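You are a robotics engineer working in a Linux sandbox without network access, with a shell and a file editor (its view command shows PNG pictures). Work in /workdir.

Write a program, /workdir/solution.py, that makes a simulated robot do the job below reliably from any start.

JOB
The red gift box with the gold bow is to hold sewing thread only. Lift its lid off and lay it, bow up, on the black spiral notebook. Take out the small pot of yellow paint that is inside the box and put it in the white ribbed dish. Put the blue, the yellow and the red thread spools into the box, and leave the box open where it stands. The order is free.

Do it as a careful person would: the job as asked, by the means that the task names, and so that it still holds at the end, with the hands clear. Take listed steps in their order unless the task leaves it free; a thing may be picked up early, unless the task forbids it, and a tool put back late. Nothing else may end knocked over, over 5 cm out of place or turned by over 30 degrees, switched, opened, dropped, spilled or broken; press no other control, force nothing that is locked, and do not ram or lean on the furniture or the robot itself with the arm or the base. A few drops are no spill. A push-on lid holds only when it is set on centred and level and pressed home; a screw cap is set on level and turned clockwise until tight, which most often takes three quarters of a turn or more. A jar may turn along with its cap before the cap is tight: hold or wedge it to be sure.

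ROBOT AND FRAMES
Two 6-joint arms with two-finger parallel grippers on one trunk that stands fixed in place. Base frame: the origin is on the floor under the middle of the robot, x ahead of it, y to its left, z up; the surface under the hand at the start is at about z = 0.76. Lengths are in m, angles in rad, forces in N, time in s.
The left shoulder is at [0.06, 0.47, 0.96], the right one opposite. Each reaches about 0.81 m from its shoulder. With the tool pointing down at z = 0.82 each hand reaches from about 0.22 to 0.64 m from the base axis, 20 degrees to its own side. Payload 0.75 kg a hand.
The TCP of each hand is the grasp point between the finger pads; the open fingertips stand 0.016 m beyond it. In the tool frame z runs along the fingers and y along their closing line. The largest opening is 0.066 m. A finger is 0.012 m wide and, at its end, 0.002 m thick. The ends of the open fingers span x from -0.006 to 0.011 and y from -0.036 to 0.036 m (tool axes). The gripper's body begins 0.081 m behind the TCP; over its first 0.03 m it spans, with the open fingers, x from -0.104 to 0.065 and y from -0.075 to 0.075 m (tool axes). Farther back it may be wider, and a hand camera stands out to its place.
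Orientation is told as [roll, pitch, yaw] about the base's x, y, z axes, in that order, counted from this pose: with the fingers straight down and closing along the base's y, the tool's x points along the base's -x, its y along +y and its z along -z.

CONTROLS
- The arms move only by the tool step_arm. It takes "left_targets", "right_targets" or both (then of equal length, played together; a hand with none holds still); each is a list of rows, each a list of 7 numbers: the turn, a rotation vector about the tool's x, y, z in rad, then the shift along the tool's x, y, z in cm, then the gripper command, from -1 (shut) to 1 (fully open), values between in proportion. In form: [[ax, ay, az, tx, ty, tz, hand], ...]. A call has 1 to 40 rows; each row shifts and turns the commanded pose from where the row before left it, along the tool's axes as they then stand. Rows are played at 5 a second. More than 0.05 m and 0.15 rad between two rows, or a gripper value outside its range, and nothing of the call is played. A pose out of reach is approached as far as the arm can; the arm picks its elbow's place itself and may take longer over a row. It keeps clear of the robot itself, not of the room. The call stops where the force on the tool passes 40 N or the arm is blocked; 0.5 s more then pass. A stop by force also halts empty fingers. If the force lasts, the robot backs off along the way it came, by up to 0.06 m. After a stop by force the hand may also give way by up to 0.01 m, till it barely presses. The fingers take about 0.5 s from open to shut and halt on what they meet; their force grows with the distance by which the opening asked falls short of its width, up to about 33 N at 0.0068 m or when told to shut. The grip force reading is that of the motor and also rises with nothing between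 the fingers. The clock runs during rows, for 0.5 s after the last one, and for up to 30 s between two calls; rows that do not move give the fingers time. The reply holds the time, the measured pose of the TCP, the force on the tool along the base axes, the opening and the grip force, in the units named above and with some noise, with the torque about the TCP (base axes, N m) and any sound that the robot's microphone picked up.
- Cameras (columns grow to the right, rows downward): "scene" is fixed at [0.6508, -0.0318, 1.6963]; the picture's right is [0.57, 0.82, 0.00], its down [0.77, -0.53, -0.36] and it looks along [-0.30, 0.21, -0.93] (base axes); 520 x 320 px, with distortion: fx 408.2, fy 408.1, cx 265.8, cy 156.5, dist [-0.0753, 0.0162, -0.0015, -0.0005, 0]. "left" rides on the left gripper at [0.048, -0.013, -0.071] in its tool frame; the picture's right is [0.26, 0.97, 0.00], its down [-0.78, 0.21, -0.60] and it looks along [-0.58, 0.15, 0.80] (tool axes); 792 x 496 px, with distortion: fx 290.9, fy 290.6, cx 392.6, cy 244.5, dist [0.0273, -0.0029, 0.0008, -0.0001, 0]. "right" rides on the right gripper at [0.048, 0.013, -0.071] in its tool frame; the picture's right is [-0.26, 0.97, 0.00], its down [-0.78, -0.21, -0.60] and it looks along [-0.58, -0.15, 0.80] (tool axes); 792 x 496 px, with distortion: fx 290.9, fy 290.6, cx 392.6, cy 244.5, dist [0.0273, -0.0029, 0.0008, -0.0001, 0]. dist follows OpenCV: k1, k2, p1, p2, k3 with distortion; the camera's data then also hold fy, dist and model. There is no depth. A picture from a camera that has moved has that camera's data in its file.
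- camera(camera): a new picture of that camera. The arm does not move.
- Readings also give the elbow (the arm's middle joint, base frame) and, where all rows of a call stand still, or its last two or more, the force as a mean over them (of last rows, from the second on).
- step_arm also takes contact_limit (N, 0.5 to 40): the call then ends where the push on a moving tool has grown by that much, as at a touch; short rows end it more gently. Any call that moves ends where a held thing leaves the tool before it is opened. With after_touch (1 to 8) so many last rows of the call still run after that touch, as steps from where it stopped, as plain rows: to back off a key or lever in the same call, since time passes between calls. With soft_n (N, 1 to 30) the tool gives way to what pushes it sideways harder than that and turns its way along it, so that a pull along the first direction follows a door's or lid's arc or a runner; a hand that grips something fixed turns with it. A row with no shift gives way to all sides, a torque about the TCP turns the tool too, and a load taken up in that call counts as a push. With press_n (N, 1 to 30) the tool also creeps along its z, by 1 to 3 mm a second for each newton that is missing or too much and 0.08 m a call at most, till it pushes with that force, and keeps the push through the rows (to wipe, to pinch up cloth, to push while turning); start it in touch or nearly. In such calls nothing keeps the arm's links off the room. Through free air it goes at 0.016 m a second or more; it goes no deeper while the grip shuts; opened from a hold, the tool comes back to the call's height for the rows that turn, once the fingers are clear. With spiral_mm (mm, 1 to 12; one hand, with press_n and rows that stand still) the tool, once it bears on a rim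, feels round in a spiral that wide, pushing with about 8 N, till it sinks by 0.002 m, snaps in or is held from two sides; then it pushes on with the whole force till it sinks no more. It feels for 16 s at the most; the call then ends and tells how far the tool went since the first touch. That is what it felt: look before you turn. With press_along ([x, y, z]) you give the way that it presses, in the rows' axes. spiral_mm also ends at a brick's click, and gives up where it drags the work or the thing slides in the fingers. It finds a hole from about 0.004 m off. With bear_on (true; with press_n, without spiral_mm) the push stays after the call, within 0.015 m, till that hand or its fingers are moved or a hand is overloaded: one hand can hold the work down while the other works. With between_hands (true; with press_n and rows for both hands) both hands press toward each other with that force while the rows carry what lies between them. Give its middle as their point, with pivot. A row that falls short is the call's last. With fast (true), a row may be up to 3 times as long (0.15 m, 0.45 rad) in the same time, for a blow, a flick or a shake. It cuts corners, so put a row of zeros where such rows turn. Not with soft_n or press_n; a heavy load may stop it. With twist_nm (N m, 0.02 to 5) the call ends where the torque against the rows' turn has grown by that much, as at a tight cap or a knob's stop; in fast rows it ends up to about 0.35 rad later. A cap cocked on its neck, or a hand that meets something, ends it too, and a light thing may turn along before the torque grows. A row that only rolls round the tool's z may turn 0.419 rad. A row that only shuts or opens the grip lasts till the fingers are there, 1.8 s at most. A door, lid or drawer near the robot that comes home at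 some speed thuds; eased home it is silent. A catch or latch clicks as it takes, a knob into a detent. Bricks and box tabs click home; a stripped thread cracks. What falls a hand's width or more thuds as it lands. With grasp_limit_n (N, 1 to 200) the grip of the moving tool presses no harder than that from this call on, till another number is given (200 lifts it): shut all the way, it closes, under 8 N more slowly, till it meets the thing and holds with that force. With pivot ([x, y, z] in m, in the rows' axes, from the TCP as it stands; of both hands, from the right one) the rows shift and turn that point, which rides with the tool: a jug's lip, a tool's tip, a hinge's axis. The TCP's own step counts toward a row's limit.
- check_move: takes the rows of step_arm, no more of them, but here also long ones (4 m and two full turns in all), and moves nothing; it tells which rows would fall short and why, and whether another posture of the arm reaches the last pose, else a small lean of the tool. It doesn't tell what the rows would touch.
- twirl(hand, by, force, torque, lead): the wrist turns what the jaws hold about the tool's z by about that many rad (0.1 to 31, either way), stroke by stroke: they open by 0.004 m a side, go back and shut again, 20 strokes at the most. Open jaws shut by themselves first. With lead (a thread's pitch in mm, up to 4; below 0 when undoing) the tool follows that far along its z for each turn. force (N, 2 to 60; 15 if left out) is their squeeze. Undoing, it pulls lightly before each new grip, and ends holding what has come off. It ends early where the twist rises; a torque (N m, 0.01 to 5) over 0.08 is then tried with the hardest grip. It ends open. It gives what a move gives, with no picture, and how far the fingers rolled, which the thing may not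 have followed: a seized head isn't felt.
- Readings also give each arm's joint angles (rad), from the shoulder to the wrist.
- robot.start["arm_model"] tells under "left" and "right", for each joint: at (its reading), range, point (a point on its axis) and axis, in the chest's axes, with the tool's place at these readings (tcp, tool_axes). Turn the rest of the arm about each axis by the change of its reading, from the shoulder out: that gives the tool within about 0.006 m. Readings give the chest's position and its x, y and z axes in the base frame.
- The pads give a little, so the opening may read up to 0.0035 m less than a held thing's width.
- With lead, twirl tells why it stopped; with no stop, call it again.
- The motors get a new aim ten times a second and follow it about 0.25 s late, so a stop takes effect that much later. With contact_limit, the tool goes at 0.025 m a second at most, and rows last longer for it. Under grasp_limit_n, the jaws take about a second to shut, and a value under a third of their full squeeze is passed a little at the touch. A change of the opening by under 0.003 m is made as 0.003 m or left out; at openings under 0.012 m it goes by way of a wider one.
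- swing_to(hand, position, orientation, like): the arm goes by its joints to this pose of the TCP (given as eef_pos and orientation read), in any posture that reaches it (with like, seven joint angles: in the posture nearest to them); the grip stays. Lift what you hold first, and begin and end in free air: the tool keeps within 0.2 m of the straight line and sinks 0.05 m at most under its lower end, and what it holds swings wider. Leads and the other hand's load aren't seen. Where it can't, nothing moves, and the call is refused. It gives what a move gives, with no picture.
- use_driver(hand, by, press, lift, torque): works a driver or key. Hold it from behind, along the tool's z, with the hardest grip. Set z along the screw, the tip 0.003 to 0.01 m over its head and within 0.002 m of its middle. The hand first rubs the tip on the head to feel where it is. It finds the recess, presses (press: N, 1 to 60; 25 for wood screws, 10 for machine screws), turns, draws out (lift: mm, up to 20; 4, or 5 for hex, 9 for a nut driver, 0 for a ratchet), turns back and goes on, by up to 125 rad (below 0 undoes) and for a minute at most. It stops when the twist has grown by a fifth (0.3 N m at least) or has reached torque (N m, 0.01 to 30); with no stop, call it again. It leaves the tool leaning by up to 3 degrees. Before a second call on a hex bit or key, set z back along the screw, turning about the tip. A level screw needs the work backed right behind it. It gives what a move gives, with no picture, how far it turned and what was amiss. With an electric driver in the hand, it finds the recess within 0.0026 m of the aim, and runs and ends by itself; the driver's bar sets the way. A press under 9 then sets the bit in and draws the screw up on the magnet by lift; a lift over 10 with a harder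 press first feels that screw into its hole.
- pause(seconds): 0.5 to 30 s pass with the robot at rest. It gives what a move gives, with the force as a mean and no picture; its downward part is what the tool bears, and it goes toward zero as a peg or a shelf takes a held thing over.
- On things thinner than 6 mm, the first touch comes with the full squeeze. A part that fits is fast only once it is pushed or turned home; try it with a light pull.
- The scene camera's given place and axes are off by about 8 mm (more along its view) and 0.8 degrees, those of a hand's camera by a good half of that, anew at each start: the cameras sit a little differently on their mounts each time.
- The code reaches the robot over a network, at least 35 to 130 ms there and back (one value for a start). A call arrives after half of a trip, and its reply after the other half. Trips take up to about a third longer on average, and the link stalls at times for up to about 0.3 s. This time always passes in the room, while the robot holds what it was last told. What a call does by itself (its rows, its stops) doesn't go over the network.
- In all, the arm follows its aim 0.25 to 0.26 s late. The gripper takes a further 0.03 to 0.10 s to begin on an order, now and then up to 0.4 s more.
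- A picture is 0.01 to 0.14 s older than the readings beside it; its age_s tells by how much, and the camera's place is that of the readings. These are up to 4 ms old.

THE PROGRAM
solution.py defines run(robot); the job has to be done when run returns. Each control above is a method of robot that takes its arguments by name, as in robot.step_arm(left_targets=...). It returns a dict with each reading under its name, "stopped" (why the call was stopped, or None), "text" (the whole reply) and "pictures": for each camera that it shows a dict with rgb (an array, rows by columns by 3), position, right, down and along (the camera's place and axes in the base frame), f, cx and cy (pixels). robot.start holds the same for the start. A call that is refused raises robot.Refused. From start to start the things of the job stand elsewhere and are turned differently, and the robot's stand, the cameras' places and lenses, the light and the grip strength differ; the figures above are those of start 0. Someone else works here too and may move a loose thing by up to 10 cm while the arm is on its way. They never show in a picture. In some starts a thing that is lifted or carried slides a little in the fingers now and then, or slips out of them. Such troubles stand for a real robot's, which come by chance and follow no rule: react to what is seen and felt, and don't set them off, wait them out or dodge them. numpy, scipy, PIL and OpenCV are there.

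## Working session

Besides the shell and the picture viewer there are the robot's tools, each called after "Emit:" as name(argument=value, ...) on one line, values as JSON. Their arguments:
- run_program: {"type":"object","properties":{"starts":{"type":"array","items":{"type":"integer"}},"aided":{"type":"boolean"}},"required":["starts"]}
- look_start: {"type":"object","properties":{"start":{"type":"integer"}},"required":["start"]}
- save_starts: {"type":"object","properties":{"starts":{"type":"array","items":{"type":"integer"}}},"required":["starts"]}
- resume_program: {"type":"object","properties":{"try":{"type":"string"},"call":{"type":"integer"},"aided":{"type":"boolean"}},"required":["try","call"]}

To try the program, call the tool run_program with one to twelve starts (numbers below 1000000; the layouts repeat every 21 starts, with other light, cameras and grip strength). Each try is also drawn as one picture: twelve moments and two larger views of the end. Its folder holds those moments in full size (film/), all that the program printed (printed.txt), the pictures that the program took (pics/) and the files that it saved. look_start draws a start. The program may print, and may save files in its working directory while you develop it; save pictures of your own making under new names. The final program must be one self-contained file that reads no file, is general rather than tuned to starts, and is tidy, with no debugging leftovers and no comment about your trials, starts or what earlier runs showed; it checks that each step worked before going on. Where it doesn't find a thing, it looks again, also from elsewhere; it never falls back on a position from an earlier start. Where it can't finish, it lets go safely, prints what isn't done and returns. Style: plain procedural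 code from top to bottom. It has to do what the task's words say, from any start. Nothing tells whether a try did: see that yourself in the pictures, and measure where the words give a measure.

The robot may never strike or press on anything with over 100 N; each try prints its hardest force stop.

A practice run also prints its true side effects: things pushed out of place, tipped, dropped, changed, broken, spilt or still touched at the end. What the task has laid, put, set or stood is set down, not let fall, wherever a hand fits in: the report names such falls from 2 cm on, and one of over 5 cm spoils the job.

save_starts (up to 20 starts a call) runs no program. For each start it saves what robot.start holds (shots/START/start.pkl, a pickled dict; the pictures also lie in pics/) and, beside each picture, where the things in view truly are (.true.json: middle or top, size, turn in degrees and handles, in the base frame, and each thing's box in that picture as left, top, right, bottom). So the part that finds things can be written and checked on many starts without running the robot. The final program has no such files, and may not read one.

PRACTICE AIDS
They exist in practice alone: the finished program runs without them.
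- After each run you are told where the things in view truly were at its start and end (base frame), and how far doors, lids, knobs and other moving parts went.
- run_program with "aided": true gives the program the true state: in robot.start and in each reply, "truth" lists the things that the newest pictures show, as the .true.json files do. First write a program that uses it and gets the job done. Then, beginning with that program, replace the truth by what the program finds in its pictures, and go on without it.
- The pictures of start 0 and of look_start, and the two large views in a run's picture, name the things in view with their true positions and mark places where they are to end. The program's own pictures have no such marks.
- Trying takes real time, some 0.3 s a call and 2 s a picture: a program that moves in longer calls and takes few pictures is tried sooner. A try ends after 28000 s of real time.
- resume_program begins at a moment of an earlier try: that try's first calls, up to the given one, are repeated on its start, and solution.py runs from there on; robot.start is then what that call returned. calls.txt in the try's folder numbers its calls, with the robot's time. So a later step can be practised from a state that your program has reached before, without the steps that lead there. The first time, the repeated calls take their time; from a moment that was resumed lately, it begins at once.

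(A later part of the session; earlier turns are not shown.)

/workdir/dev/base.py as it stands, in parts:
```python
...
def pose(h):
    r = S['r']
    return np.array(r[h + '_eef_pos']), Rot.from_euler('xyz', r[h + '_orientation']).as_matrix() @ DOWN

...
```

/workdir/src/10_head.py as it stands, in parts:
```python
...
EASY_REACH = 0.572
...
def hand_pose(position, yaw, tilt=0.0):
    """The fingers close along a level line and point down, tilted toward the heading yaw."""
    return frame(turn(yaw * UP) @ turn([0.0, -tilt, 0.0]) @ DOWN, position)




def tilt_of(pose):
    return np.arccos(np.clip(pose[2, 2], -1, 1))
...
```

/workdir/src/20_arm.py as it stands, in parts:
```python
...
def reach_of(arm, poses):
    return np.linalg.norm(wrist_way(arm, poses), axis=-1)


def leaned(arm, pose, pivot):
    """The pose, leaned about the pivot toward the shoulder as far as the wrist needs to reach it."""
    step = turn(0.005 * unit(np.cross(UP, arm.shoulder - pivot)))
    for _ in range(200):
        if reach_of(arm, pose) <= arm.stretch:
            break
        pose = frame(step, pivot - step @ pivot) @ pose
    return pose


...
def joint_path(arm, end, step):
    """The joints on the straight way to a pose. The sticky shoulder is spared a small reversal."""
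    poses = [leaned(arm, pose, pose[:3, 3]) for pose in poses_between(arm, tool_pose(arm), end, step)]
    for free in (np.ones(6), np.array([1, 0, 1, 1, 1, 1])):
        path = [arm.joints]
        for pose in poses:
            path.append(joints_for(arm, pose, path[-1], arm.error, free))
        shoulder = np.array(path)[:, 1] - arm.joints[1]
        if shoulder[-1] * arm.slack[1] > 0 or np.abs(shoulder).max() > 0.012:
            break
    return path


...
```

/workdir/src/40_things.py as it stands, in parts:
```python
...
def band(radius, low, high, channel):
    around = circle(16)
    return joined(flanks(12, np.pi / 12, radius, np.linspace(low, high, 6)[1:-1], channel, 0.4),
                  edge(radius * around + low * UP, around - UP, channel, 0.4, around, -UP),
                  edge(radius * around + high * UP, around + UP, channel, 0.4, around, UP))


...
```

```bash
cd /workdir && cat src/30_cal.py src/40_things.py
```

```text
# ---------------------------------------------------------------- pictures and calibration

def take_view(cell, arm):
    """A picture of the arm's camera, freed of lens distortion."""
    picture = cell.robot.camera(camera=arm.name)["pictures"][arm.name]
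    lens = np.array([[picture["f"], 0, picture["cx"]], [0, picture.get("fy", picture["f"]), picture["cy"]], [0, 0, 1]])
    axes = Rotation.from_matrix(np.transpose([picture["right"], picture["down"], picture["along"]])).as_matrix()
    rgb = cv2.undistort(np.ascontiguousarray(picture["rgb"]), lens, np.array(picture.get("dist", [0] * 5), float))
    mount = np.linalg.inv(kinematics(arm, arm.joints)[0]) @ frame(axes, picture["position"])
    return SimpleNamespace(arm=arm, rgb=rgb, lens=lens, joints=arm.joints, width=arm.width, mount=mount)


def camera_pose(view, error):
    mount = frame(turn(error[11:14]) @ view.mount[:3, :3], view.mount[:3, 3] + error[14:17])
    return kinematics(view.arm, view.joints, error)[0] @ mount


def features(view):
    grey = cv2.cvtColor(view.rgb, cv2.COLOR_RGB2GRAY)
    grey = np.clip(grey * (160 / max(np.percentile(grey, 80), 1)), 0, 255).astype(np.uint8)
    fingers = cv2.morphologyEx((grey < 45).astype(np.uint8), cv2.MORPH_OPEN, np.ones((15, 15), np.uint8))
    free = 1 - cv2.dilate(fingers, np.ones((9, 9), np.uint8))
    spots, codes = cv2.SIFT_create(1500, contrastThreshold=0.015).detectAndCompute(grey, free)
    if len(spots) < 2:
        return np.zeros((0, 3)), np.zeros((0, 128))
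    rays = np.array([[*spot.pt, 1.0] for spot in spots]) @ np.linalg.inv(view.lens).T
    return rays, np.sqrt(codes / codes.sum(1, keepdims=True))


def shared_rays(first, second):
    """The rays of the features that two pictures share."""
    if min(len(first[0]), len(second[0])) < 15:
        return np.zeros((0, 2, 3))
    apart = np.sqrt(np.maximum(2 - 2 * first[1] @ second[1].T, 0))
    nearest, two = apart.argmin(1), np.partition(apart, 1, axis=1)
    sure = (two[:, 0] < 0.8 * two[:, 1]) & (apart.argmin(0)[nearest] == np.arange(len(nearest)))
    pairs = np.stack([first[0][sure], second[0][nearest[sure]]], axis=1)
    if len(pairs) < 15:
        return pairs[:0]
    good = cv2.findEssentialMat(pairs[:, 0, :2].copy(), pairs[:, 1, :2].copy(), np.eye(3),
                                cv2.USAC_MAGSAC, 0.999, 0.004)[1]
    return pairs[good[:, 0] > 0] if good is not None and good.sum() >= 12 else pairs[:0]


def calibrate(cell, views):
    """Find the arms' errors with which the rays of shared features meet; tell how many then do."""
    found = [features(view) for view in views]
    links, rays = [], []
    for i, j in itertools.combinations(range(len(views)), 2):
        pairs = cell.random.permutation(shared_rays(found[i], found[j]))[:80]
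        links += [(i, j)] * len(pairs)
        rays += list(pairs)
    if not links:
        return 0
    links, rays = np.array(links), np.array(rays)

    def errors(scaled):
        return dict(zip((arm.name for arm in cell.arms), scaled.reshape(2, -1) * ERROR_SPREAD))

    def pixels_off(scaled):
        cameras = np.array([camera_pose(view, errors(scaled)[view.arm.name]) for view in views])[links]
        ways = np.einsum("nkij,nkj->nki", cameras[:, :, :3, :3], rays)
        normals = np.cross(ways[:, ::-1], (cameras[:, 0, :3, 3] - cameras[:, 1, :3, 3])[:, None])
        slopes = np.einsum("nkji,nkj->nki", cameras[:, :, :3, :2], normals)
        return views[0].lens[0, 0] * np.sum(ways[:, 0] * normals[:, 0], 1) / np.linalg.norm(slopes, axis=(1, 2))

    def residuals(scaled, soft):
        off = pixels_off(scaled)
        return np.r_[np.sign(off) * np.sqrt(np.log1p((off / soft) ** 2)), scaled]

    scaled = np.zeros(2 * len(ERROR_SPREAD))
    for soft in (12.0, 4.0, 1.5, 0.6):
        scaled = least_squares(residuals, scaled, args=(soft,), max_nfev=10).x
    for arm in cell.arms:
        arm.error = errors(scaled)[arm.name]
    met = links[np.abs(pixels_off(scaled)) < 1.0]
    owners = np.array([view.arm.side for view in views])[met].sum(1)
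    return min(np.sum(owners == kind) for kind in (-2, 0, 2))




# ---------------------------------------------------------------- what the things look like

def edge(points, outward, channel, contrast, front, back=np.zeros(3), thickness=1.0):
    """Points on a contour, across which a channel drops by about this contrast on the way outward.

    It shows where the face with the normal front looks at the camera and the one with back does not.
    """
    points, outward, front, back = np.broadcast_arrays(points, outward, front, back)
    blur = 1.0 if channel == "light" else 1.6
    return SimpleNamespace(points=points.reshape(-1, 3), outward=blur * unit(outward).reshape(-1, 3),
                           faces=np.reshape([front, back], (2, -1, 3)), channel=channel,
                           contrast=contrast, thickness=thickness)


def joined(*edges):
    first = vars(edges[0])
    return SimpleNamespace(**{**first, **{key: np.concatenate([vars(one)[key] for one in edges], axis=-2)
                                          for key in ("points", "outward", "faces")}})


def circle(count, start=0.0):
    angles = start + np.arange(count) * 2 * np.pi / count
    return np.c_[np.cos(angles), np.sin(angles), np.zeros(count)]


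def rectangle(half_x, half_y, count):
    """Points along the four sides, and their normals."""
    normals = circle(4)[:, None]
    along = np.cross(UP, normals) * np.linspace(-0.92, 0.92, count)[:, None]
    return (normals + along) * [half_x, half_y, 0], normals


def flanks(sides, turned, radius, heights, channel, contrast):
    """The upright contours of a body, between faces that are turned this far to both sides."""
    around = circle(sides, turned)
    points = radius * around + np.multiply.outer(heights, UP)[:, None]
    faces = np.array([circle(sides), circle(sides, 2 * turned)])[:, None]
    return edge(points, around, channel, contrast, faces, faces[::-1])


def band(radius, low, high, channel):
    around = circle(16)
    return joined(flanks(12, np.pi / 12, radius, np.linspace(low, high, 6)[1:-1], channel, 0.4),
                  edge(radius * around + low * UP, around - UP, channel, 0.4, around, -UP),
                  edge(radius * around + high * UP, around + UP, channel, 0.4, around, UP))


def spool_edges(colour, flange, contrast):
    ends = np.array([UP, -UP])[:, None]
    return [edge(0.014 * circle(16) + 0.021 * ends, circle(16), flange, contrast, ends),
            edge(0.003 * circle(6) + 0.0215 * ends, circle(6), "light", -0.4, ends, thickness=0.002),
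            band(0.012, -0.0155, 0.0155, colour)]


def pot_edges():
    return [edge(0.0205 * circle(32) + 0.022 * UP, circle(32), "light", 0.2, UP),
            band(0.0215, -0.009, 0.003, "yellow")]


def dish_edges():
    return [edge(radius * circle(32) + 0.023 * UP, way * circle(32), "light", 0.15, UP, thickness=0.002)
            for radius, way in ((0.045, 1), (0.0405, -1))]


def notebook_edges():
    points, normals = rectangle(0.0775, 0.105, 14)
    return [joined(edge(points + 0.0065 * UP, normals + UP, "light", -0.4, UP, normals),
                   edge(points - 0.0045 * UP, normals - UP, "light", -0.4, normals))]


def lid_edges():
    points, normals = rectangle(0.0695, 0.0695, 10)
    sides = circle(2)[:, None]
    ribbon = 0.0094 * sides + np.outer(np.r_[-65:-24:8, 25:66:8], [0, 0.001, 0])
    return [joined(edge(points + 0.014 * UP, normals + UP, "red", 0.3, UP, normals),
                   flanks(4, np.pi / 4, 0.0695 * np.sqrt(2), [-0.01, 0.0, 0.01], "red", 0.3)),
            edge(ribbon + 0.0145 * UP, sides, "yellow", 0.4, UP, thickness=0.006)]


def box_edges():
    points, normals = rectangle(0.0647, 0.0647, 14)
    return [edge(points + 0.0485 * UP, -normals, "red", 0.12, UP, thickness=0.0),
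            joined(edge(points[:, ::2] - 0.0485 * UP, normals - UP, "red", 0.3, normals),
                   flanks(4, np.pi / 4, 0.0655 * np.sqrt(2), np.linspace(-0.04, 0.04, 5), "red", 0.3))]


def make_things():
    """Each thing's frame lies in its middle, and half is half its size.

    A hollow thing has a wall and a floor. One that is to be moved has a home, the heights at which
    the pads may hold it, its width there, and the openings with which to go round it and to let it go.
    """
    def thing(name, half, edges, is_round=False, wall=0.0, floor=0.0, home=None, holds=(), width=0.0, openings=()):
        return SimpleNamespace(name=name, half=np.array(half), edges=edges, is_round=is_round, wall=wall, floor=floor,
                               home=home, holds=holds, width=width, openings=openings,
                               pose=None, known=False, grasp=None, placed=False, relayed=False, failures=0)

    def spool(colour, flange, contrast):
        return thing(colour + " spool", (0.014, 0.014, 0.0215), spool_edges(colour, flange, contrast), True,
                     home=box, holds=(0.004, 0.008), width=0.022, openings=(0.04, 0.036))

    box = thing("box", (0.0655, 0.0655, 0.0485), box_edges(), wall=0.0035, floor=0.004)
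    notebook = thing("notebook", (0.0775, 0.105, 0.0065), notebook_edges())
    dish = thing("dish", (0.045, 0.045, 0.023), dish_edges(), True, wall=0.006, floor=0.008)
    lid = thing("lid", (0.0695, 0.0695, 0.0145), lid_edges(),
                home=notebook, holds=(0.027,), width=0.016, openings=(0.04, 0.04))
    pot = thing("pot", (0.022, 0.022, 0.0225), pot_edges(), True,
                home=dish, holds=(0.005, 0.009, 0.0125, 0.016), width=0.04, openings=(0.052, 0.048))
    things = [lid, pot, spool("blue", "light", 0.2), spool("yellow", "warm", 0.3), spool("red", "light", 0.2),
              box, notebook, dish]
    return {one.name: one for one in things}


def hull_points(thing, heights=(-1, 1)):
    """Points round the thing's side, at these shares of its half height."""
    around = circle(16) if thing.is_round else circle(16) / np.abs(circle(16)).max(1, keepdims=True)
    return np.concatenate([(around + height * UP) * thing.half for height in heights])


def finger_points(width):
    """Points on the outer faces of both fingers, in the tool's frame."""
    z, back, front, outside = 0.001 * np.array(FINGER).T
    points = [np.c_[back + share * (front - back), side * (outside + width / 2), z]
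              for side in (1, -1) for share in (0.0, 0.5, 1.0)]
    return np.reshape(points, (2, -1, 3))


# ---------------------------------------------------------------- finding things

def pixels(view, points):
    """Where points of the camera's frame lie in the picture."""
    flat = points @ view.lens.T
    return flat[..., :2] / np.maximum(flat[..., 2:], 1e-3)


def prepare(view, hiding=()):
    """Split the picture into channels, blank where the fingers or these bodies hide the room."""
    view.camera = camera_pose(view, view.arm.error)
    tool = kinematics(view.arm, view.joints, view.arm.error)[0]
    hidden = (view.rgb.max(2) == 0).astype(np.uint8)
    fingers = finger_points(view.width)
    inner = fingers * [1, 0, 1] + np.sign(fingers) * [0, view.width / 2, 0]
    for body in [*np.concatenate([fingers, inner], axis=1), *hiding]:
        outline = pixels(view, apply(np.linalg.inv(view.camera) @ tool, body))
        cv2.fillConvexPoly(hidden, cv2.convexHull(outline.astype(np.int32)), 1)
    red, green, blue = np.log(cv2.GaussianBlur(view.rgb.astype(np.float32), (0, 0), 0.6) + 12).transpose(2, 0, 1)
    blank = np.where(cv2.dilate(hidden, np.ones((7, 7), np.uint8)), np.float32("nan"), np.float32(0))
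    view.channels = {"light": blank + (red + green + blue) / 3,
                     "warm": blank + red - blue,
                     "red": blank + np.maximum(red - green - 0.7 * np.abs(green - blue) - 0.03, 0),
                     "yellow": blank + np.maximum(np.minimum(red, green) - blue - 0.2, 0),
                     "blue": blank + np.maximum(blue - np.maximum(red, green) - 0.1, 0)}
    return view


def projections_of(view, poses):
    return (view.lens @ np.linalg.inv(view.camera)[:3] @ poses).astype(np.float32)


def sample(view, channel, projections, points):
    rows = projections.reshape(-1, 4) @ np.c_[points, np.ones(len(points))].T.astype(np.float32)
    u, v, depth = rows.reshape(len(projections), 3, -1).transpose(1, 0, 2)
    depth = np.maximum(depth, 1e-4)
    return cv2.remap(view.channels[channel], u / depth, v / depth, cv2.INTER_LINEAR, borderValue=float("nan"))


def match(thing, poses, view, gap):
    """How well the picture shows the thing at each pose, from 0 to 1, sampled this far beside its edges."""
    projections = projections_of(view, poses)
    eyes = np.einsum("nji,nj->ni", poses[:, :3, :3], view.camera[:3, 3] - poses[:, :3, 3])
    total, count = 0.0, 0.0
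    for one in thing.edges:
        front, back = (eyes @ face.T > np.sum(face * one.points, 1) for face in one.faces)
        drop = (sample(view, one.channel, projections, one.points - min(gap, one.thickness) * one.outward)
                - sample(view, one.channel, projections, one.points + gap * one.outward))
        shown = front & ~back & np.isfinite(drop)
        hits = np.where(shown, np.tanh(drop / one.contrast), 0).sum(1)
        shown = shown.sum(1)
        total, count = total + shown * np.log(np.maximum(hits / np.maximum(shown, 1), 0) + 0.03), count + shown
    return np.exp(total / np.maximum(count, 1)) * count / (count + 5)


def evidence(thing, poses, views, gap):
    return np.concatenate([sum(match(thing, poses[first:first + 2000], view, gap) ** 2 for view in views)
                           for first in range(0, len(poses), 2000)])


def nudged(pose, steps, axes):
    poses = np.tile(pose, (len(steps), 1, 1))
    poses[:, :3, 3] += steps[:, :3] @ axes.T
    poses[:, :3, :3] = Rotation.from_rotvec(steps[:, 3:] @ axes.T).as_matrix() @ pose[:3, :3]
    return poses


def coarseness(thing):
    return 0.14 * thing.half[0] + 0.002


def refine(cell, thing, pose, views, spread, axes=np.eye(3)):
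    """The best pose near this one. Spread tells how far it may shift along and turn about the axes."""
    widest = max(spread[:3])
    steps = cell.random.standard_normal((1500, 6))
    for gap in np.geomspace(min(0.8 * coarseness(thing), widest), 0.001, 12):
        score = evidence(thing, nudged(pose, steps * spread, axes), views, gap)
        best = steps[np.argsort(-score / (1 + 0.01 * np.sum(steps ** 2, 1)))[:20]]
        steps = (best.mean(0) + 0.22 * cell.random.standard_normal((250, 20)) @ (best - best.mean(0))
                 + 0.25 * gap / widest * cell.random.standard_normal((250, 6)))
    return nudged(pose, best.mean(0)[None] * spread, axes)[0]


def sureness(thing, pose, views):
    """How well the two best pictures show the thing."""
    return np.mean(np.sort([match(thing, pose[None], view, 0.0018)[0] for view in views])[-2:])


def is_upright(pose):
    return abs(pose[2, 2]) > 0.9


def refine_at_rest(cell, thing, pose, views):
    """Refine the pose of a thing that rests. Its height and tilt are left alone where one picture is all."""
    several = len(views) > 1
    shift = max(0.005, 0.6 * coarseness(thing)) if several else 0.003
    tilt = 0.08 * (several and thing.name == "lid")
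    yaw = 0.0 if thing.is_round and is_upright(pose) else 0.1 if thing.is_round else 0.05 if several else 0.02
    return refine(cell, thing, pose, views, np.array([shift, shift, 0.004 if several else 0.0005, tilt, tilt, yaw]))


def resting_poses(thing):
    """Ever less likely sets of poses in which the thing may rest anywhere in the work area."""
    def laid(rotations, heights, step):
        places = grid(*(np.arange(low, high, step) for low, high in WORK_AREA), TABLE + np.array(heights))
        return poses_at(places, rotations)

    step, radius, height = coarseness(thing), thing.half[0], thing.half[2]
    if thing.name == "lid":
        yield laid(spins(30)[:15], [height + 0.071, height + 0.013], step)
        leaning = [yaw @ turn(0.55 * way) for yaw in spins(24)[:12] for way in circle(4)]
        yield np.r_[laid(spins(30)[:15], [height + 0.097], step), laid(leaning, [height + 0.04], 1.3 * step)]
    elif not thing.is_round:
        yield laid(spins(36)[:18], [height], step)
    else:
        yield laid(spins(1), [height + 0.002], step)
        if thing.home:
            lying = spins(16)[:16 if thing.name == "pot" else 8] @ turn([0.0, np.pi / 2, 0.0])
            yield np.r_[laid(spins(1), [height + 0.013], step), laid(lying, [radius + 0.002], 1.3 * step)]


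def search(cell, thing, views):
    """Look for the thing in these pictures, first where it was, and note its pose if it shows."""
    def best_of(starts):
        fits = np.array([refine_at_rest(cell, thing, start, views) for start in starts])
        return fits[np.argmax(evidence(thing, fits, views, 0.0018))]

    def likely_starts():
        if thing.pose is not None:
            yield [thing.pose]
        for poses in resting_poses(thing):
            score, starts = evidence(thing, poses, views, coarseness(thing)), []
            for _ in range(6):
                starts.append(poses[np.argmax(score)])
                score[np.linalg.norm(poses[:, :3, 3] - starts[-1][:3, 3], axis=1) < 0.012] = 0
            yield starts

    thing.known = False
    for starts in likely_starts():
        pose = best_of(starts)
        print(' . search', thing.name, len(starts), len(views), np.round(pose[:3, 3], 4), 'tilt %.0f' % np.degrees(tilt_of(pose)), 'sure %.2f' % sureness(thing, pose, views))  # DEV
        if sureness(thing, pose, views) > SURE:
            thing.pose, thing.known = pose, True
            break
    return thing.known
```

```bash
cd /workdir && cat src/50_plan.py src/60_act.py; cat dev/wrap.py
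```

```text
# ---------------------------------------------------------------- planning

def hand_points(arm, width):
    points = [*finger_points(width)]
    for x0, x1, y0, y1, z in BODY:
        count = 8 + (x1 - x0) * (y1 - y0) // 200
        shares = np.r_[grid([0, 1], [0, 0.5, 1]), np.c_[np.arange(count) * 0.618 % 1, np.linspace(0, 1, count)]]
        points.append(0.001 * np.c_[[x0, y0] + shares * [x1 - x0, y1 - y0], np.full(len(shares), z)] * [1, arm.side, 1])
    return np.concatenate(points)


def distance(thing, points):
    """How far the points lie outside the thing."""
    def corner(across, up):
        return np.hypot(np.maximum(across, 0), np.maximum(up, 0)) + np.minimum(np.maximum(across, up), 0)

    x, y, z = np.moveaxis(apply(np.linalg.inv(thing.pose).astype(np.float32), points), -1, 0)
    half_x, half_y, half_z = thing.half.tolist()
    across = np.hypot(x, y) - half_x if thing.is_round else corner(np.abs(x) - half_x, np.abs(y) - half_y)
    outside = corner(across, np.abs(z) - half_z)
    if thing.wall:
        return np.maximum(outside, -corner(across + thing.wall, thing.floor - half_z - z))
    if thing.name == "lid":
        return np.minimum(outside, corner(corner(np.abs(x) - 0.043, np.abs(y) - 0.01), np.abs(z - 0.025) - 0.013))
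    return outside


def others(cell, thing):
    return [one for one in cell.things.values() if one is not thing and one.known]


def clearance(cell, thing, poses, points):
    """How near these points come, at each pose, to the table and to everything but this thing."""
    points = apply(poses.astype(np.float32), points.astype(np.float32))
    nearest = points[..., 2].min(1) - TABLE
    for one in others(cell, thing):
        near = np.linalg.norm(poses[:, :3, 3] - one.pose[:3, 3], axis=1) < 0.15 + np.linalg.norm(one.half)
        nearest[near] = np.minimum(nearest[near], distance(one, points[near]).min(1))
    return nearest


def rate(cell, arm, thing, hands, points, needed):
    """The merit of hand poses: room around the hand first, then an upright hand and an unwound wrist."""
    way = wrist_way(arm, hands)
    reach = np.linalg.norm(way + (0.035 if thing.name == "lid" else 0.005) * UP, axis=1)
    roll = np.abs(wrap(np.arctan2(-hands[:, 0, 1], hands[:, 1, 1]) - np.arctan2(way[:, 1], way[:, 0])))
    tilt = np.arccos(np.clip(-hands[:, 2, 2], -1, 1))
    usable = ((reach < WRIST_REACH) & (roll < 2.7) & (tilt < 0.95)
              & (np.sum(hands[:, :2, 2] * unit(way[:, :2]), axis=1) > -0.4)
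              & (np.abs(hands[:, 2, 1]) < (0.15 if thing.is_round else 0.7)))
    room = np.full(len(hands), -1.0)
    room[usable] = clearance(cell, thing, hands[usable], points)
    strain = 0.004 * tilt + 0.0005 * roll + 0.25 * np.maximum(reach - EASY_REACH, 0)
    poor_sight = 0.02 * np.maximum(hands[:, 2, 0], 0)
    merit = np.minimum(room, 0.006) + 0.1 * np.minimum(room, 0.025) - strain - poor_sight
    return np.where(room >= needed, merit, -np.inf)


def home_places(thing):
    """The poses in which the thing would rest in its home, and a liking for each."""
    home = thing.home
    rise_by = (home.floor - home.half[2] if home.wall else home.half[2]) + thing.half[2]
    offsets = np.arange(-0.04, 0.041, 0.008) if home.name == "box" else [0.0]
    poses = home.pose @ poses_at(grid(offsets, offsets, [rise_by]), spins(72 if home.is_round else 4))
    return poses, 0.05 * (poses[:, :2, 3] - home.pose[:2, 3]) @ [0.9, -0.4]


def spare_places(cell, thing):
    """Poses on bare table where both arms reach the thing, and a liking for each."""
    places = grid(np.arange(0.28, 0.47, 0.015), np.arange(-0.12, 0.17, 0.015), [TABLE])
    spots = poses_at(places, spins(1))
    patch = np.concatenate([share * (thing.half[0] + 0.012) * circle(12) for share in (0.3, 0.65, 1.0)])
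    rough = [np.std(sample(view, "light", projections_of(view, spots), patch), axis=1) for view in cell.overview]
    bare = np.sum(np.array(rough) < 0.05, axis=0) >= 2
    room = np.min([distance(one, places + 0.01 * UP) for one in others(cell, thing)], axis=0) - thing.half[0]
    stretch = np.max([np.linalg.norm(places[:, :2] - arm.shoulder[:2], axis=1) for arm in cell.arms], axis=0)
    liking = 0.1 * np.minimum(room, 0.04) - 0.1 * np.maximum(stretch - EASY_REACH, 0) - 0.01 * np.abs(places[:, 0] - 0.35)
    best = [k for k in np.argsort(-liking) if bare[k] and room[k] > 0.01][:4]
    return poses_at(places[best] + thing.half[2] * UP, spins(24)), np.repeat(liking[best], 24)


def best_place(cell, arm, thing, grasp, places, needed):
    """The merit of the best of the places for this grasp, and the thing's pose there."""
    poses, liking = places
    if not len(poses):
        return -np.inf, None
    points = np.r_[hand_points(arm, thing.openings[1]), apply(np.linalg.inv(grasp), hull_points(thing, (0, 1)))]
    merit = rate(cell, arm, thing, poses @ grasp, points, needed) + liking
    return merit.max(), poses[merit.argmax()]


def best_grasp(cell, thing, places, needed):
    """The arm, the turn of the thing's frame and the hand's pose in that frame that serve best, or None."""
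    turns = spins(72 if thing.is_round else 2)
    if thing.name.endswith("spool"):
        turns = np.r_[turns, turns @ DOWN]
    turns = poses_at(np.zeros((1, 3)), turns)
    best, plan = -np.inf, None
    for arm, hold, tilt in itertools.product(cell.arms, thing.holds, np.radians(np.arange(-54, 55, 3))):
        grasp = hand_pose(hold * UP, 0.0, tilt) @ frame(position=-PAD)
        picks = rate(cell, arm, thing, thing.pose @ turns @ grasp, hand_points(arm, thing.openings[0]), needed)
        if np.isfinite(picks.max()):
            merit = picks.max() + best_place(cell, arm, thing, grasp, places, needed)[0] - 0.3 * hold
            if merit > best:
                best, plan = merit, (arm, turns[picks.argmax()], grasp)
    return plan


def options(cell, thing):
    """Where to take the thing and with how much room: home if that goes well, else first to a spare place."""
    yield True, home_places(thing), 0.004
    if not thing.relayed:
        yield False, spare_places(cell, thing), 0.004
    yield True, home_places(thing), 0.0005
    yield False, spare_places(cell, thing), 0.001


# ---------------------------------------------------------------- looking

def load_points(arm):
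    """The outline of what the hand holds, in the tool's frame."""
    return [apply(np.linalg.inv(arm.held.grasp), 1.08 * hull_points(arm.held))] if arm.held else []


def survey(cell, scatter):
    """Pictures of the whole work area, taken by each hand that is free."""
    views = []
    for arm in cell.arms[::-1]:
        for place, heading, tilt in SURVEY * (not arm.held):
            offset = scatter * cell.random.uniform(-1, 1, 3)
            travel(cell, arm, overview_pose(arm, place + offset * [0.04, 0.04, 0], heading + 25 * offset[2], tilt))
            views.append(take_view(cell, arm))
    return views


def views_round(cell, point):
    """Three pictures of a place from different sides."""
    arm = min(cell.arms, key=lambda arm: np.linalg.norm(point - arm.shoulder) - 0.1 * arm.side + bool(arm.held))
    dx, dy, _ = point - arm.shoulder
    views = []
    for heading, tilt in ((-0.7, 0.1), (0.0, 0.0), (0.7, 0.1)):
        pose = hand_pose([*point[:2], TABLE + 0.03], np.arctan2(dy, dx) + heading, tilt)
        pose = leaned(arm, pose @ frame(position=[0.03, 0.0, -0.19]), pose[:3, 3])
        travel(cell, arm, at_height(pose, max(pose[2, 3], CRUISE)))
        views.append(prepare(take_view(cell, arm), load_points(arm)))
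    return views


def find(cell, *things):
    """Look for things near the first one's last place, and then all over the table for those that don't show."""
    if things[0].pose is not None:
        views = views_round(cell, things[0].pose[:3, 3])
        things = [thing for thing in things if not search(cell, thing, views)]
    for _ in range(2):
        if things:
            cell.overview = [prepare(view) for view in survey(cell, 1.0)]
            things = [thing for thing in things if not search(cell, thing, cell.overview)]
    if things:
        raise Trouble(f"the {things[0].name} was not found")


def get_bearings(cell):
    """Calibrate the arms, find what shows, and take the height of the table from the closed box."""
    lid, box = cell.things["lid"], cell.things["box"]
    views = survey(cell, 0.0)
    for _ in range(2):
        if calibrate(cell, views) >= 80:
            break
        views += survey(cell, 1.0)
    cell.overview = [prepare(view) for view in views]
    if not search(cell, lid, cell.overview):
        find(cell, lid)
    too_high = lid.pose[2, 3] - (TABLE + 0.0855)
    for arm in cell.arms:
        arm.error[10] -= too_high
    for view in cell.overview:
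        view.camera = camera_pose(view, view.arm.error)
    lid.pose = shifted(lid.pose, -too_high * UP)
    box.pose, box.known = frame(turn(yaw_of(lid.pose) * UP), [*lid.pose[:2, 3], TABLE + box.half[2]]), True
    for thing in cell.things.values():
        if thing.name not in ("lid", "box", "pot"):
            search(cell, thing, cell.overview)


def glance(cell, thing, view):
    """Correct a thing's pose from one close picture. Tell how far it lay off, which is endless if it doesn't show."""
    pose = refine_at_rest(cell, thing, thing.pose, [view])
    print(' . glance', thing.name, np.round(1000 * (pose - thing.pose)[:3, 3], 1), 'sure %.2f' % sureness(thing, pose, [view]))  # DEV
    if sureness(thing, pose, [view]) < 0.8 * SURE:
        return np.inf
    off, thing.pose = np.linalg.norm((pose - thing.pose)[:3, 3]), pose
    return off


def check_load(cell, arm, view):
    """Make sure that the thing is still held, and see how it now sits between the fingers."""
    thing, tool = arm.held, tool_pose(arm)
    if arm.width < 0.5 * thing.width:
        raise Trouble(f"the {thing.name} has left the hand")
    before = tool @ np.linalg.inv(thing.grasp)
    pose = refine(cell, thing, before, [view], np.array([0.002, 0.0005, 0.003, 0.01, 0.06, 0.01]), tool[:3, :3])
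    print(' . load', thing.name, np.round(1000 * tool[:3, :3].T @ (pose - before)[:3, 3], 1), np.round(np.degrees(tool[:3, :3].T @ turn_between(before, pose)), 1), 'sure %.2f -> %.2f' % (sureness(thing, before, [view]), sureness(thing, pose, [view])), 'w', arm.width)  # DEV
    if sureness(thing, pose, [view]) > max(SURE, 1.15 * sureness(thing, before, [view])):
        thing.grasp = np.linalg.inv(pose) @ tool


# ---------------------------------------------------------------- moving things

def safe_height(cell, arm, thing, start, end, points):
    """The lowest height of the TCP at which these points of the hand pass over everything from start to end."""
    path = np.array([start, *poses_between(arm, start, end, 0.01)])
    for height in np.arange(max(start[2, 3], end[2, 3]) + 0.045, CRUISE, 0.01):
        path[:, 2, 3] = height
        if clearance(cell, thing, path, points).min() > 0.02:
            return height
    return CRUISE


def viewpoint(pose, height):
    """A pose at this height over a grasp, drawn back so that the camera has the place in sight."""
    back = UP - pose[:3, 2]
    return shifted(pose, back / back[2] * (height - pose[2, 3]))


def pick_up(cell, thing, arm, turned, grasp):
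    def target():
        return thing.pose @ turned @ grasp

    def look_again():
        if glance(cell, thing, prepare(take_view(cell, arm))) > 0.012:
            raise Trouble(f"the {thing.name} is not where it was")

    def go_down(pose):
        if lower(cell, arm, pose) > 0.005:
            raise Trouble(f"something is in the way down to the {thing.name}")

    arm.grip = grip_for(thing.openings[0])
    stretch = reach_of(arm, shifted(target(), (0.035 if thing.name == "lid" else 0.005) * UP))
    travel(cell, arm, viewpoint(target(), max(target()[2, 3] + 0.08, 0.9)), CRUISE, stretch)
    look_again()
    move(cell, arm, at_height(target(), tool_pose(arm)[2, 3]))
    go_down(shifted(target(), 0.03 * UP))
    play(cell, arm, still_rows(arm, 2))
    look_again()
    go_down(target())
    print(' . at grasp', np.round(1000 * (tool_pose(arm) - target())[:3, 3], 1), np.round(np.degrees(turn_between(target(), tool_pose(arm))), 1))  # DEV
    set_opening(cell, arm, 0.0)
    print(' . width', arm.width)  # DEV
    if not -0.005 < arm.width - thing.width < 0.007:
        raise Trouble(f"the fingers did not close on the {thing.name}")
    arm.held, thing.placed = thing, False
    thing.grasp = np.linalg.inv(thing.pose @ turned) @ tool_pose(arm)
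    rise(cell, arm, tool_pose(arm)[2, 3] + 0.045)
    check_load(cell, arm, prepare(take_view(cell, arm)))


def carry_over(cell, arm, goal):
    """Carry the load to where the camera sees the goal, no higher than needed."""
    thing, end = arm.held, goal @ arm.held.grasp
    points = np.concatenate([hand_points(arm, arm.width), *load_points(arm)])
    height = safe_height(cell, arm, thing, shifted(tool_pose(arm), -0.045 * UP), end, points)
    travel(cell, arm, viewpoint(end, height), height, reach_of(arm, shifted(end, 0.005 * UP)))


def choose_place(cell, arm, choices):
    """The first of the choices that the held thing can be set down on, and the pose there."""
    for where, places, needed in choices:
        merit, goal = best_place(cell, arm, arm.held, arm.held.grasp, places, needed)
        if np.isfinite(merit):
            return where, goal
    raise Trouble(f"there is no room to set the {arm.held.name} down")


def put_down(cell, arm, to_home):
    """Set the held thing down in its home or on a spare place. Tell which it was."""
    thing, home = arm.held, arm.held.home

    def choices():
        if to_home and home.known:
            yield True, home_places(thing), 0.0
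        yield False, spare_places(cell, thing), 0.002

    for _ in range(4):
        at_home, goal = choose_place(cell, arm, choices())
        carry_over(cell, arm, goal)
        view = take_view(cell, arm)
        check_load(cell, arm, prepare(view))
        if at_home and home.wall and glance(cell, home, prepare(view, load_points(arm))) > 0.012:
            find(cell, home)
            continue
        rough_goal, (at_home, goal) = goal, choose_place(cell, arm, choices())
        if np.linalg.norm((goal - rough_goal)[:3, 3]) < 0.02 and np.linalg.norm(turn_between(goal, rough_goal)) < 0.5:
            break
    else:
        raise Trouble(f"no steady place was seen for the {thing.name}")
    end = shifted(goal @ thing.grasp, -0.001 * UP)
    move(cell, arm, at_height(end, tool_pose(arm)[2, 3]))
    left = lower(cell, arm, end)
    print(' . at place', np.round(1000 * (tool_pose(arm) - end)[:3, 3], 1), np.round(np.degrees(turn_between(end, tool_pose(arm))), 1), at_home)  # DEV
    if left > 0.012:
        raise Trouble(f"something is in the way down for the {thing.name}")
    arm.held, thing.pose = None, goal
    set_opening(cell, arm, thing.openings[1])
    rise(cell, arm, CRUISE)
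    return at_home


def is_home(thing):
    home = thing.home
    if not (thing.known and home.known):
        return False
    local = np.linalg.inv(home.pose) @ thing.pose
    off = np.abs(local[:3, 3])
    if home.name == "notebook":
        return off[0] < 0.02 and off[1] < 0.04 and off[2] < 0.028 and tilt_of(local) < 0.07
    if home.name == "dish":
        return np.hypot(*off[:2]) < 0.018 and off[2] < 0.013 and tilt_of(local) < 0.3
    return max(off[:2]) < 0.055 and off[2] < 0.035


def fetch(cell, thing):
    """Take a thing one leg of its way home, and look where it has come to rest."""
    for one in (thing.home, thing):
        if not one.known:
            find(cell, one)
    for to_home, places, needed in options(cell, thing):
        plan = best_grasp(cell, thing, places, needed)
        if plan:
            break
    else:
        raise Trouble(f"no hand gets at the {thing.name}")
    print(' . plan', thing.name, plan[0].name, 'home' if to_home else 'spare', needed, 'tilt %.0f hold %.4f' % (np.degrees(np.arcsin(-plan[2][2, 0])), (plan[2] @ [*PAD, 1])[2]))  # DEV
    pick_up(cell, thing, *plan)
    thing.placed = put_down(cell, plan[0], to_home)
    thing.relayed = not thing.placed
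    find(cell, thing, *[thing.home] * thing.placed)
    if thing.placed and not is_home(thing):
        raise Trouble(f"the {thing.name} does not rest on the {thing.home.name} as it should")


def let_go(cell):
    """Set down what a hand still holds, and get the hands clear."""
    for arm in cell.arms:
        if arm.held and arm.width > 0.5 * arm.held.width:
            try:
                rise(cell, arm, tool_pose(arm)[2, 3] + 0.045)
                put_down(cell, arm, False)
            except Trouble as trouble:
                print(trouble)
        if arm.held:
            thing, arm.held = arm.held, None
            thing.pose = tool_pose(arm) @ np.linalg.inv(thing.grasp)
            if arm.width > 0.5 * thing.width:
                lower(cell, arm, shifted(tool_pose(arm), (TABLE + thing.half[2] - thing.pose[2, 3]) * UP))
                set_opening(cell, arm, thing.openings[1])
        elif arm.grip == -1:
            set_opening(cell, arm, arm.width + 0.008)
        rise(cell, arm, CRUISE)


# ---------------------------------------------------------------- the job

def undone(cell):
    return [thing for thing in cell.things.values() if thing.home and not (thing.placed and is_home(thing))]


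def work(cell):
    lid, box, pot = (cell.things[name] for name in ("lid", "box", "pot"))
    checked = False
    for _ in range(40):
        waiting = [thing for thing in undone(cell) if thing.failures < 5]
        if checked and not waiting:
            return
        thing = waiting[0] if waiting else None
        try:
            if not waiting:
                checked = True
                find(cell, box, *[one for one in cell.things.values() if one.home is box and one.placed])
                find(cell, pot, pot.home)
                find(cell, lid, lid.home)
            elif thing is not lid and pot.pose is None:
                pot.pose = at_height(box.pose, TABLE + box.floor + pot.half[2])
                find(cell, box, pot)
            else:
                checked = False
                fetch(cell, thing)
        except Trouble as trouble:
            print(trouble)
            let_go(cell)
            if thing:
                thing.failures += 1
                thing.known = False


def run(robot):
    cell = SimpleNamespace(robot=robot, arms=[make_arm(robot.start, name) for name in ("left", "right")],
                           things=make_things(), overview=[], random=np.random.default_rng(0))
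    take_readings(cell, robot.start)
    try:
        get_bearings(cell)
        work(cell)
        for arm in cell.arms:
            park(cell, arm)
    except (Trouble, robot.Refused) as trouble:
        print(trouble)
    for thing in undone(cell):
        print(f"Not done: the {thing.name} is not at the {thing.home.name}.")


# ================= development wrapper =================
import pickle as _pickle, time as _time, traceback as _tb
_LOG = []
def _keep(name, args, r):
    d = {k: v for k, v in r.items() if k != 'pictures'}
    d['pictures'] = {c: {k: v for k, v in p.items() if k != 'rgb'} for c, p in (r.get('pictures') or {}).items()}
    _LOG.append((name, args, d))
class _Robot:
    def __init__(s, r):
        s.r = r; s.start = r.start; s.Refused = r.Refused; _keep('start', {}, r.start)
    def __getattr__(s, name):
        def f(**kw):
            r = getattr(s.r, name)(**kw); _keep(name, kw, r); return r
        return f
_run = run
_print = print
_LINES = []
def print(*a, **k):
    _LINES.append(f'[{len(_LOG)-1}] ' + ' '.join(map(str, a)))
def run(robot):
    try:
        _run(_Robot(robot))
    except BaseException:
        _LINES.append(_tb.format_exc()); _print(_tb.format_exc()[-600:]); raise
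    finally:
        _pickle.dump(_LOG, open('log.pkl', 'wb'))
        open('notes.txt', 'w').write('\n'.join(_LINES) + '\n')
        _print('\n'.join(l for l in _LINES if ' . ' not in l)[-500:])
```

```bash
cd /workdir && python - <<'EOF'
import re
def sub(path, old, new):
    s = open(path).read()
    assert s.count(old) == 1, (path, old, s.count(old))
    open(path, 'w').write(s.replace(old, new))
sub('src/40_things.py', 'band(0.0215, -0.009, 0.003, "yellow")', 'band(0.0208, -0.0035, 0.007, "yellow")')
sub('src/10_head.py', '''position)




def tilt_of''', '''position)


def tilt_of''')
sub('src/30_cal.py', '''(-2, 0, 2))




''', '''(-2, 0, 2))
''') if open('src/30_cal.py').read().endswith('\n\n\n\n') else None
sub('src/20_arm.py', '''def leaned(arm, pose, pivot):
    """The pose, leaned about the pivot toward the shoulder as far as the wrist needs to reach it."""''',
'''def leaned(arm, pose, pivot, stretch):
    """The pose, leaned about the pivot toward the shoulder till the wrist is no farther out than stretch."""''')
sub('src/20_arm.py', 'if reach_of(arm, pose) <= arm.stretch:', 'if reach_of(arm, pose) <= stretch:')
sub('src/20_arm.py', 'leaned(arm, pose, pose[:3, 3]) for pose', 'leaned(arm, pose, pose[:3, 3], arm.stretch) for pose')
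sub('src/60_act.py', '-0.19]), pose[:3, 3])', '-0.19]), pose[:3, 3], EASY_REACH)')
EOF
tail -5 src/30_cal.py | cat -A | cut -c1-60; head -3 src/40_things.py; cat dev/lib.py | head -120; cat dev/t7.py | head -60
```

```text
    met = links[np.abs(pixels_off(scaled)) < 1.0]$
    owners = np.array([view.arm.side for view in views])[met
    return min(np.sum(owners == kind) for kind in (-2, 0, 2)
$
$


# ---------------------------------------------------------------- what the things look like
import sys, glob, os, pickle, re
sys.path.insert(0,'/workdir')
from mont import mont
for _f in sorted(glob.glob('/workdir/src/*.py')): exec(compile(open(_f).read(), _f, 'exec'))
np.set_printoptions(suppress=True, linewidth=200, precision=4)
def load_log(run):
    L=pickle.load(open(f'/workdir/runs/{run}/log.pkl','rb'))
    files=sorted(glob.glob(f'/workdir/runs/{run}/pics/*.png'),key=lambda f:int(os.path.basename(f).split('_')[0]))
    files=[f for f in files if not os.path.basename(f).startswith('000_')]
    k=0
    for name,args,d in L:
        if name=='camera':
            for c,p in d['pictures'].items():
                assert files[k].endswith(c+'.png'); p['file']=files[k]; k+=1
    return L
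class End(BaseException): pass
class Replay:
    class Refused(Exception): pass
    def __init__(s,L): s.L=L; s.i=0; s.start=L[0][2]
    def __getattr__(s,name):
        def f(**kw):
            s.i+=1
            if s.i>=len(s.L) or s.L[s.i][0]!=name: raise End(f'diverged at {s.i}: wanted {name}')
            d=s.L[s.i][2]
            for p in d['pictures'].values(): p['rgb']=cv2.imread(p['file'])[:,:,::-1]
            return d
        return f
def all_views(run):
    L=load_log(run); robot=Replay(L)
    cell=SimpleNamespace(robot=robot, arms=[make_arm(robot.start, n) for n in ('left', 'right')], random=np.random.default_rng(0))
    take_readings(cell,robot.start); V=[]
    for i,(name,args,d) in enumerate(L):
        if name=='camera':
            robot.i=i-1; v=take_view(cell,cell.arms[args['camera']=='right']); v.call=i; v.truth=d.get('truth'); v.all_joints=[a.joints for a in cell.arms]; V.append(v)
        elif 'left_eef_pos' in d: take_readings(cell,d)
    return cell,V,L
def pix(v,T,X):
    Y=apply(np.linalg.inv(T),X); return (Y@v.lens.T)[...,:2]/Y[...,2:]
def calibrated(run,n=14):
    cell,V,L=all_views(run); f=f'/workdir/dev/cal_{run}.pkl'
    if os.path.exists(f):
        for a,e in zip(cell.arms,pickle.load(open(f,'rb'))): a.error=e
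    else:
        calibrate(cell,V[:n]); pickle.dump([a.error for a in cell.arms],open(f,'wb'))
    cell.things=make_things()
    for v in V: prepare(v)
    return cell,V,L
def true_pose(t,name):
    c=np.array(t['centre'],float)
    if name=='lid': c[2]-=0.0115
    if name=='pot': c[2]+=0.0015
    return frame(turn(np.radians(t['yaw'])*UP),c)
NAMES={'box lid':'lid','sketchbook':'notebook','bead dish':'dish','spare gift box':'box','yellow paint pot':'pot','thread spool':'spool'}
def truths(views):
    out={}
    for v in views:
        for t in v.truth or []:
            if t['name'] in NAMES and 'centre' in t:
                n=NAMES[t['name']]; out[(n,)+(tuple(np.round(t['centre'][:2],2)) if n=='spool' else ())]=true_pose(t,n)
    return out
def draw(im,view,thing,pose,M=None,col=(0,255,0)):
    eye=pose[:3,:3].T@(view.camera[:3,3]-pose[:3,3])
    for e in thing.edges:
        f,b=(face@eye>np.sum(face*e.points,1) for face in e.faces)
        P=pixels(view,apply(np.linalg.inv(view.camera)@pose,e.points[f&~b]))
        if M is not None: P=M(P)
        for p in P:
            if np.abs(p).max()<5000: cv2.circle(im,(int(p[0]*16),int(p[1]*16)),16,col,-1,cv2.LINE_AA,4)
def zoom(view,thing,pose,out=200,k=1.7):
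    c=apply(np.linalg.inv(view.camera),pose[None,:3,3])[0]; r=k*np.linalg.norm(thing.half[1:])*view.lens[0,0]/max(c[2],0.03); c=pixels(view,c)
    M=np.array([[2*r/out,0,c[0]-r],[0,2*r/out,c[1]-r]],float)
    im=cv2.warpAffine(np.ascontiguousarray(view.rgb[:,:,::-1]),M,(out,out),flags=cv2.INTER_CUBIC|cv2.WARP_INVERSE_MAP)
    draw(im,view,thing,pose,lambda P:(P-c+r)*out/(2*r))
    cv2.putText(im,'%.2f'%match(thing,pose[None],view,0.0018)[0],(2,12),0,0.45,(0,255,255),1)
    return im
import sys,time; sys.path.insert(0,'/workdir/dev')
from lib import *
from scipy.optimize import minimize
cell,V,L=calibrated('010_start0'); th=cell.things; pot=th['pot']
D=[]
for idx,p in (([32,33,34,35,36],(0.3459,0.0056,0.783)),([25,26,27,28,29],(0.494,0.096,0.787))):
    vs=[V[i] for i in idx]; cap=SimpleNamespace(edges=pot.edges[:1],half=pot.half)
    Q=refine(cell,cap,frame(position=p),vs,np.array([.003,.003,.003,0,0,0])); print(Q[:3,3]); D+=[(Q,v) for v in vs]
def fit(make,x0,D):
    def f(x):
        t=SimpleNamespace(edges=[make(*(x/1000))]); return -np.mean([match(t,Q[None],v,0.001)[0] for Q,v in D])
    x0=np.array(x0,float); r=minimize(f,x0,method='Nelder-Mead',options=dict(initial_simplex=np.vstack([x0,x0-2*np.eye(len(x0))]),maxfev=150)); print(x0,round(-f(x0),2),'->',np.round(r.x,1),round(-r.fun,2))
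fit(lambda r,l,h:band(r,l,h,'yellow'),[21.5,-6,4],D[:5]); fit(lambda r,l,h:band(r,l,h,'yellow'),[21.5,-6,4],D)
ims=[zoom(v,pot,Q,310,1.25) for Q,v in D]
cv2.imwrite('/workdir/view/s.png',mont(ims,5))
```

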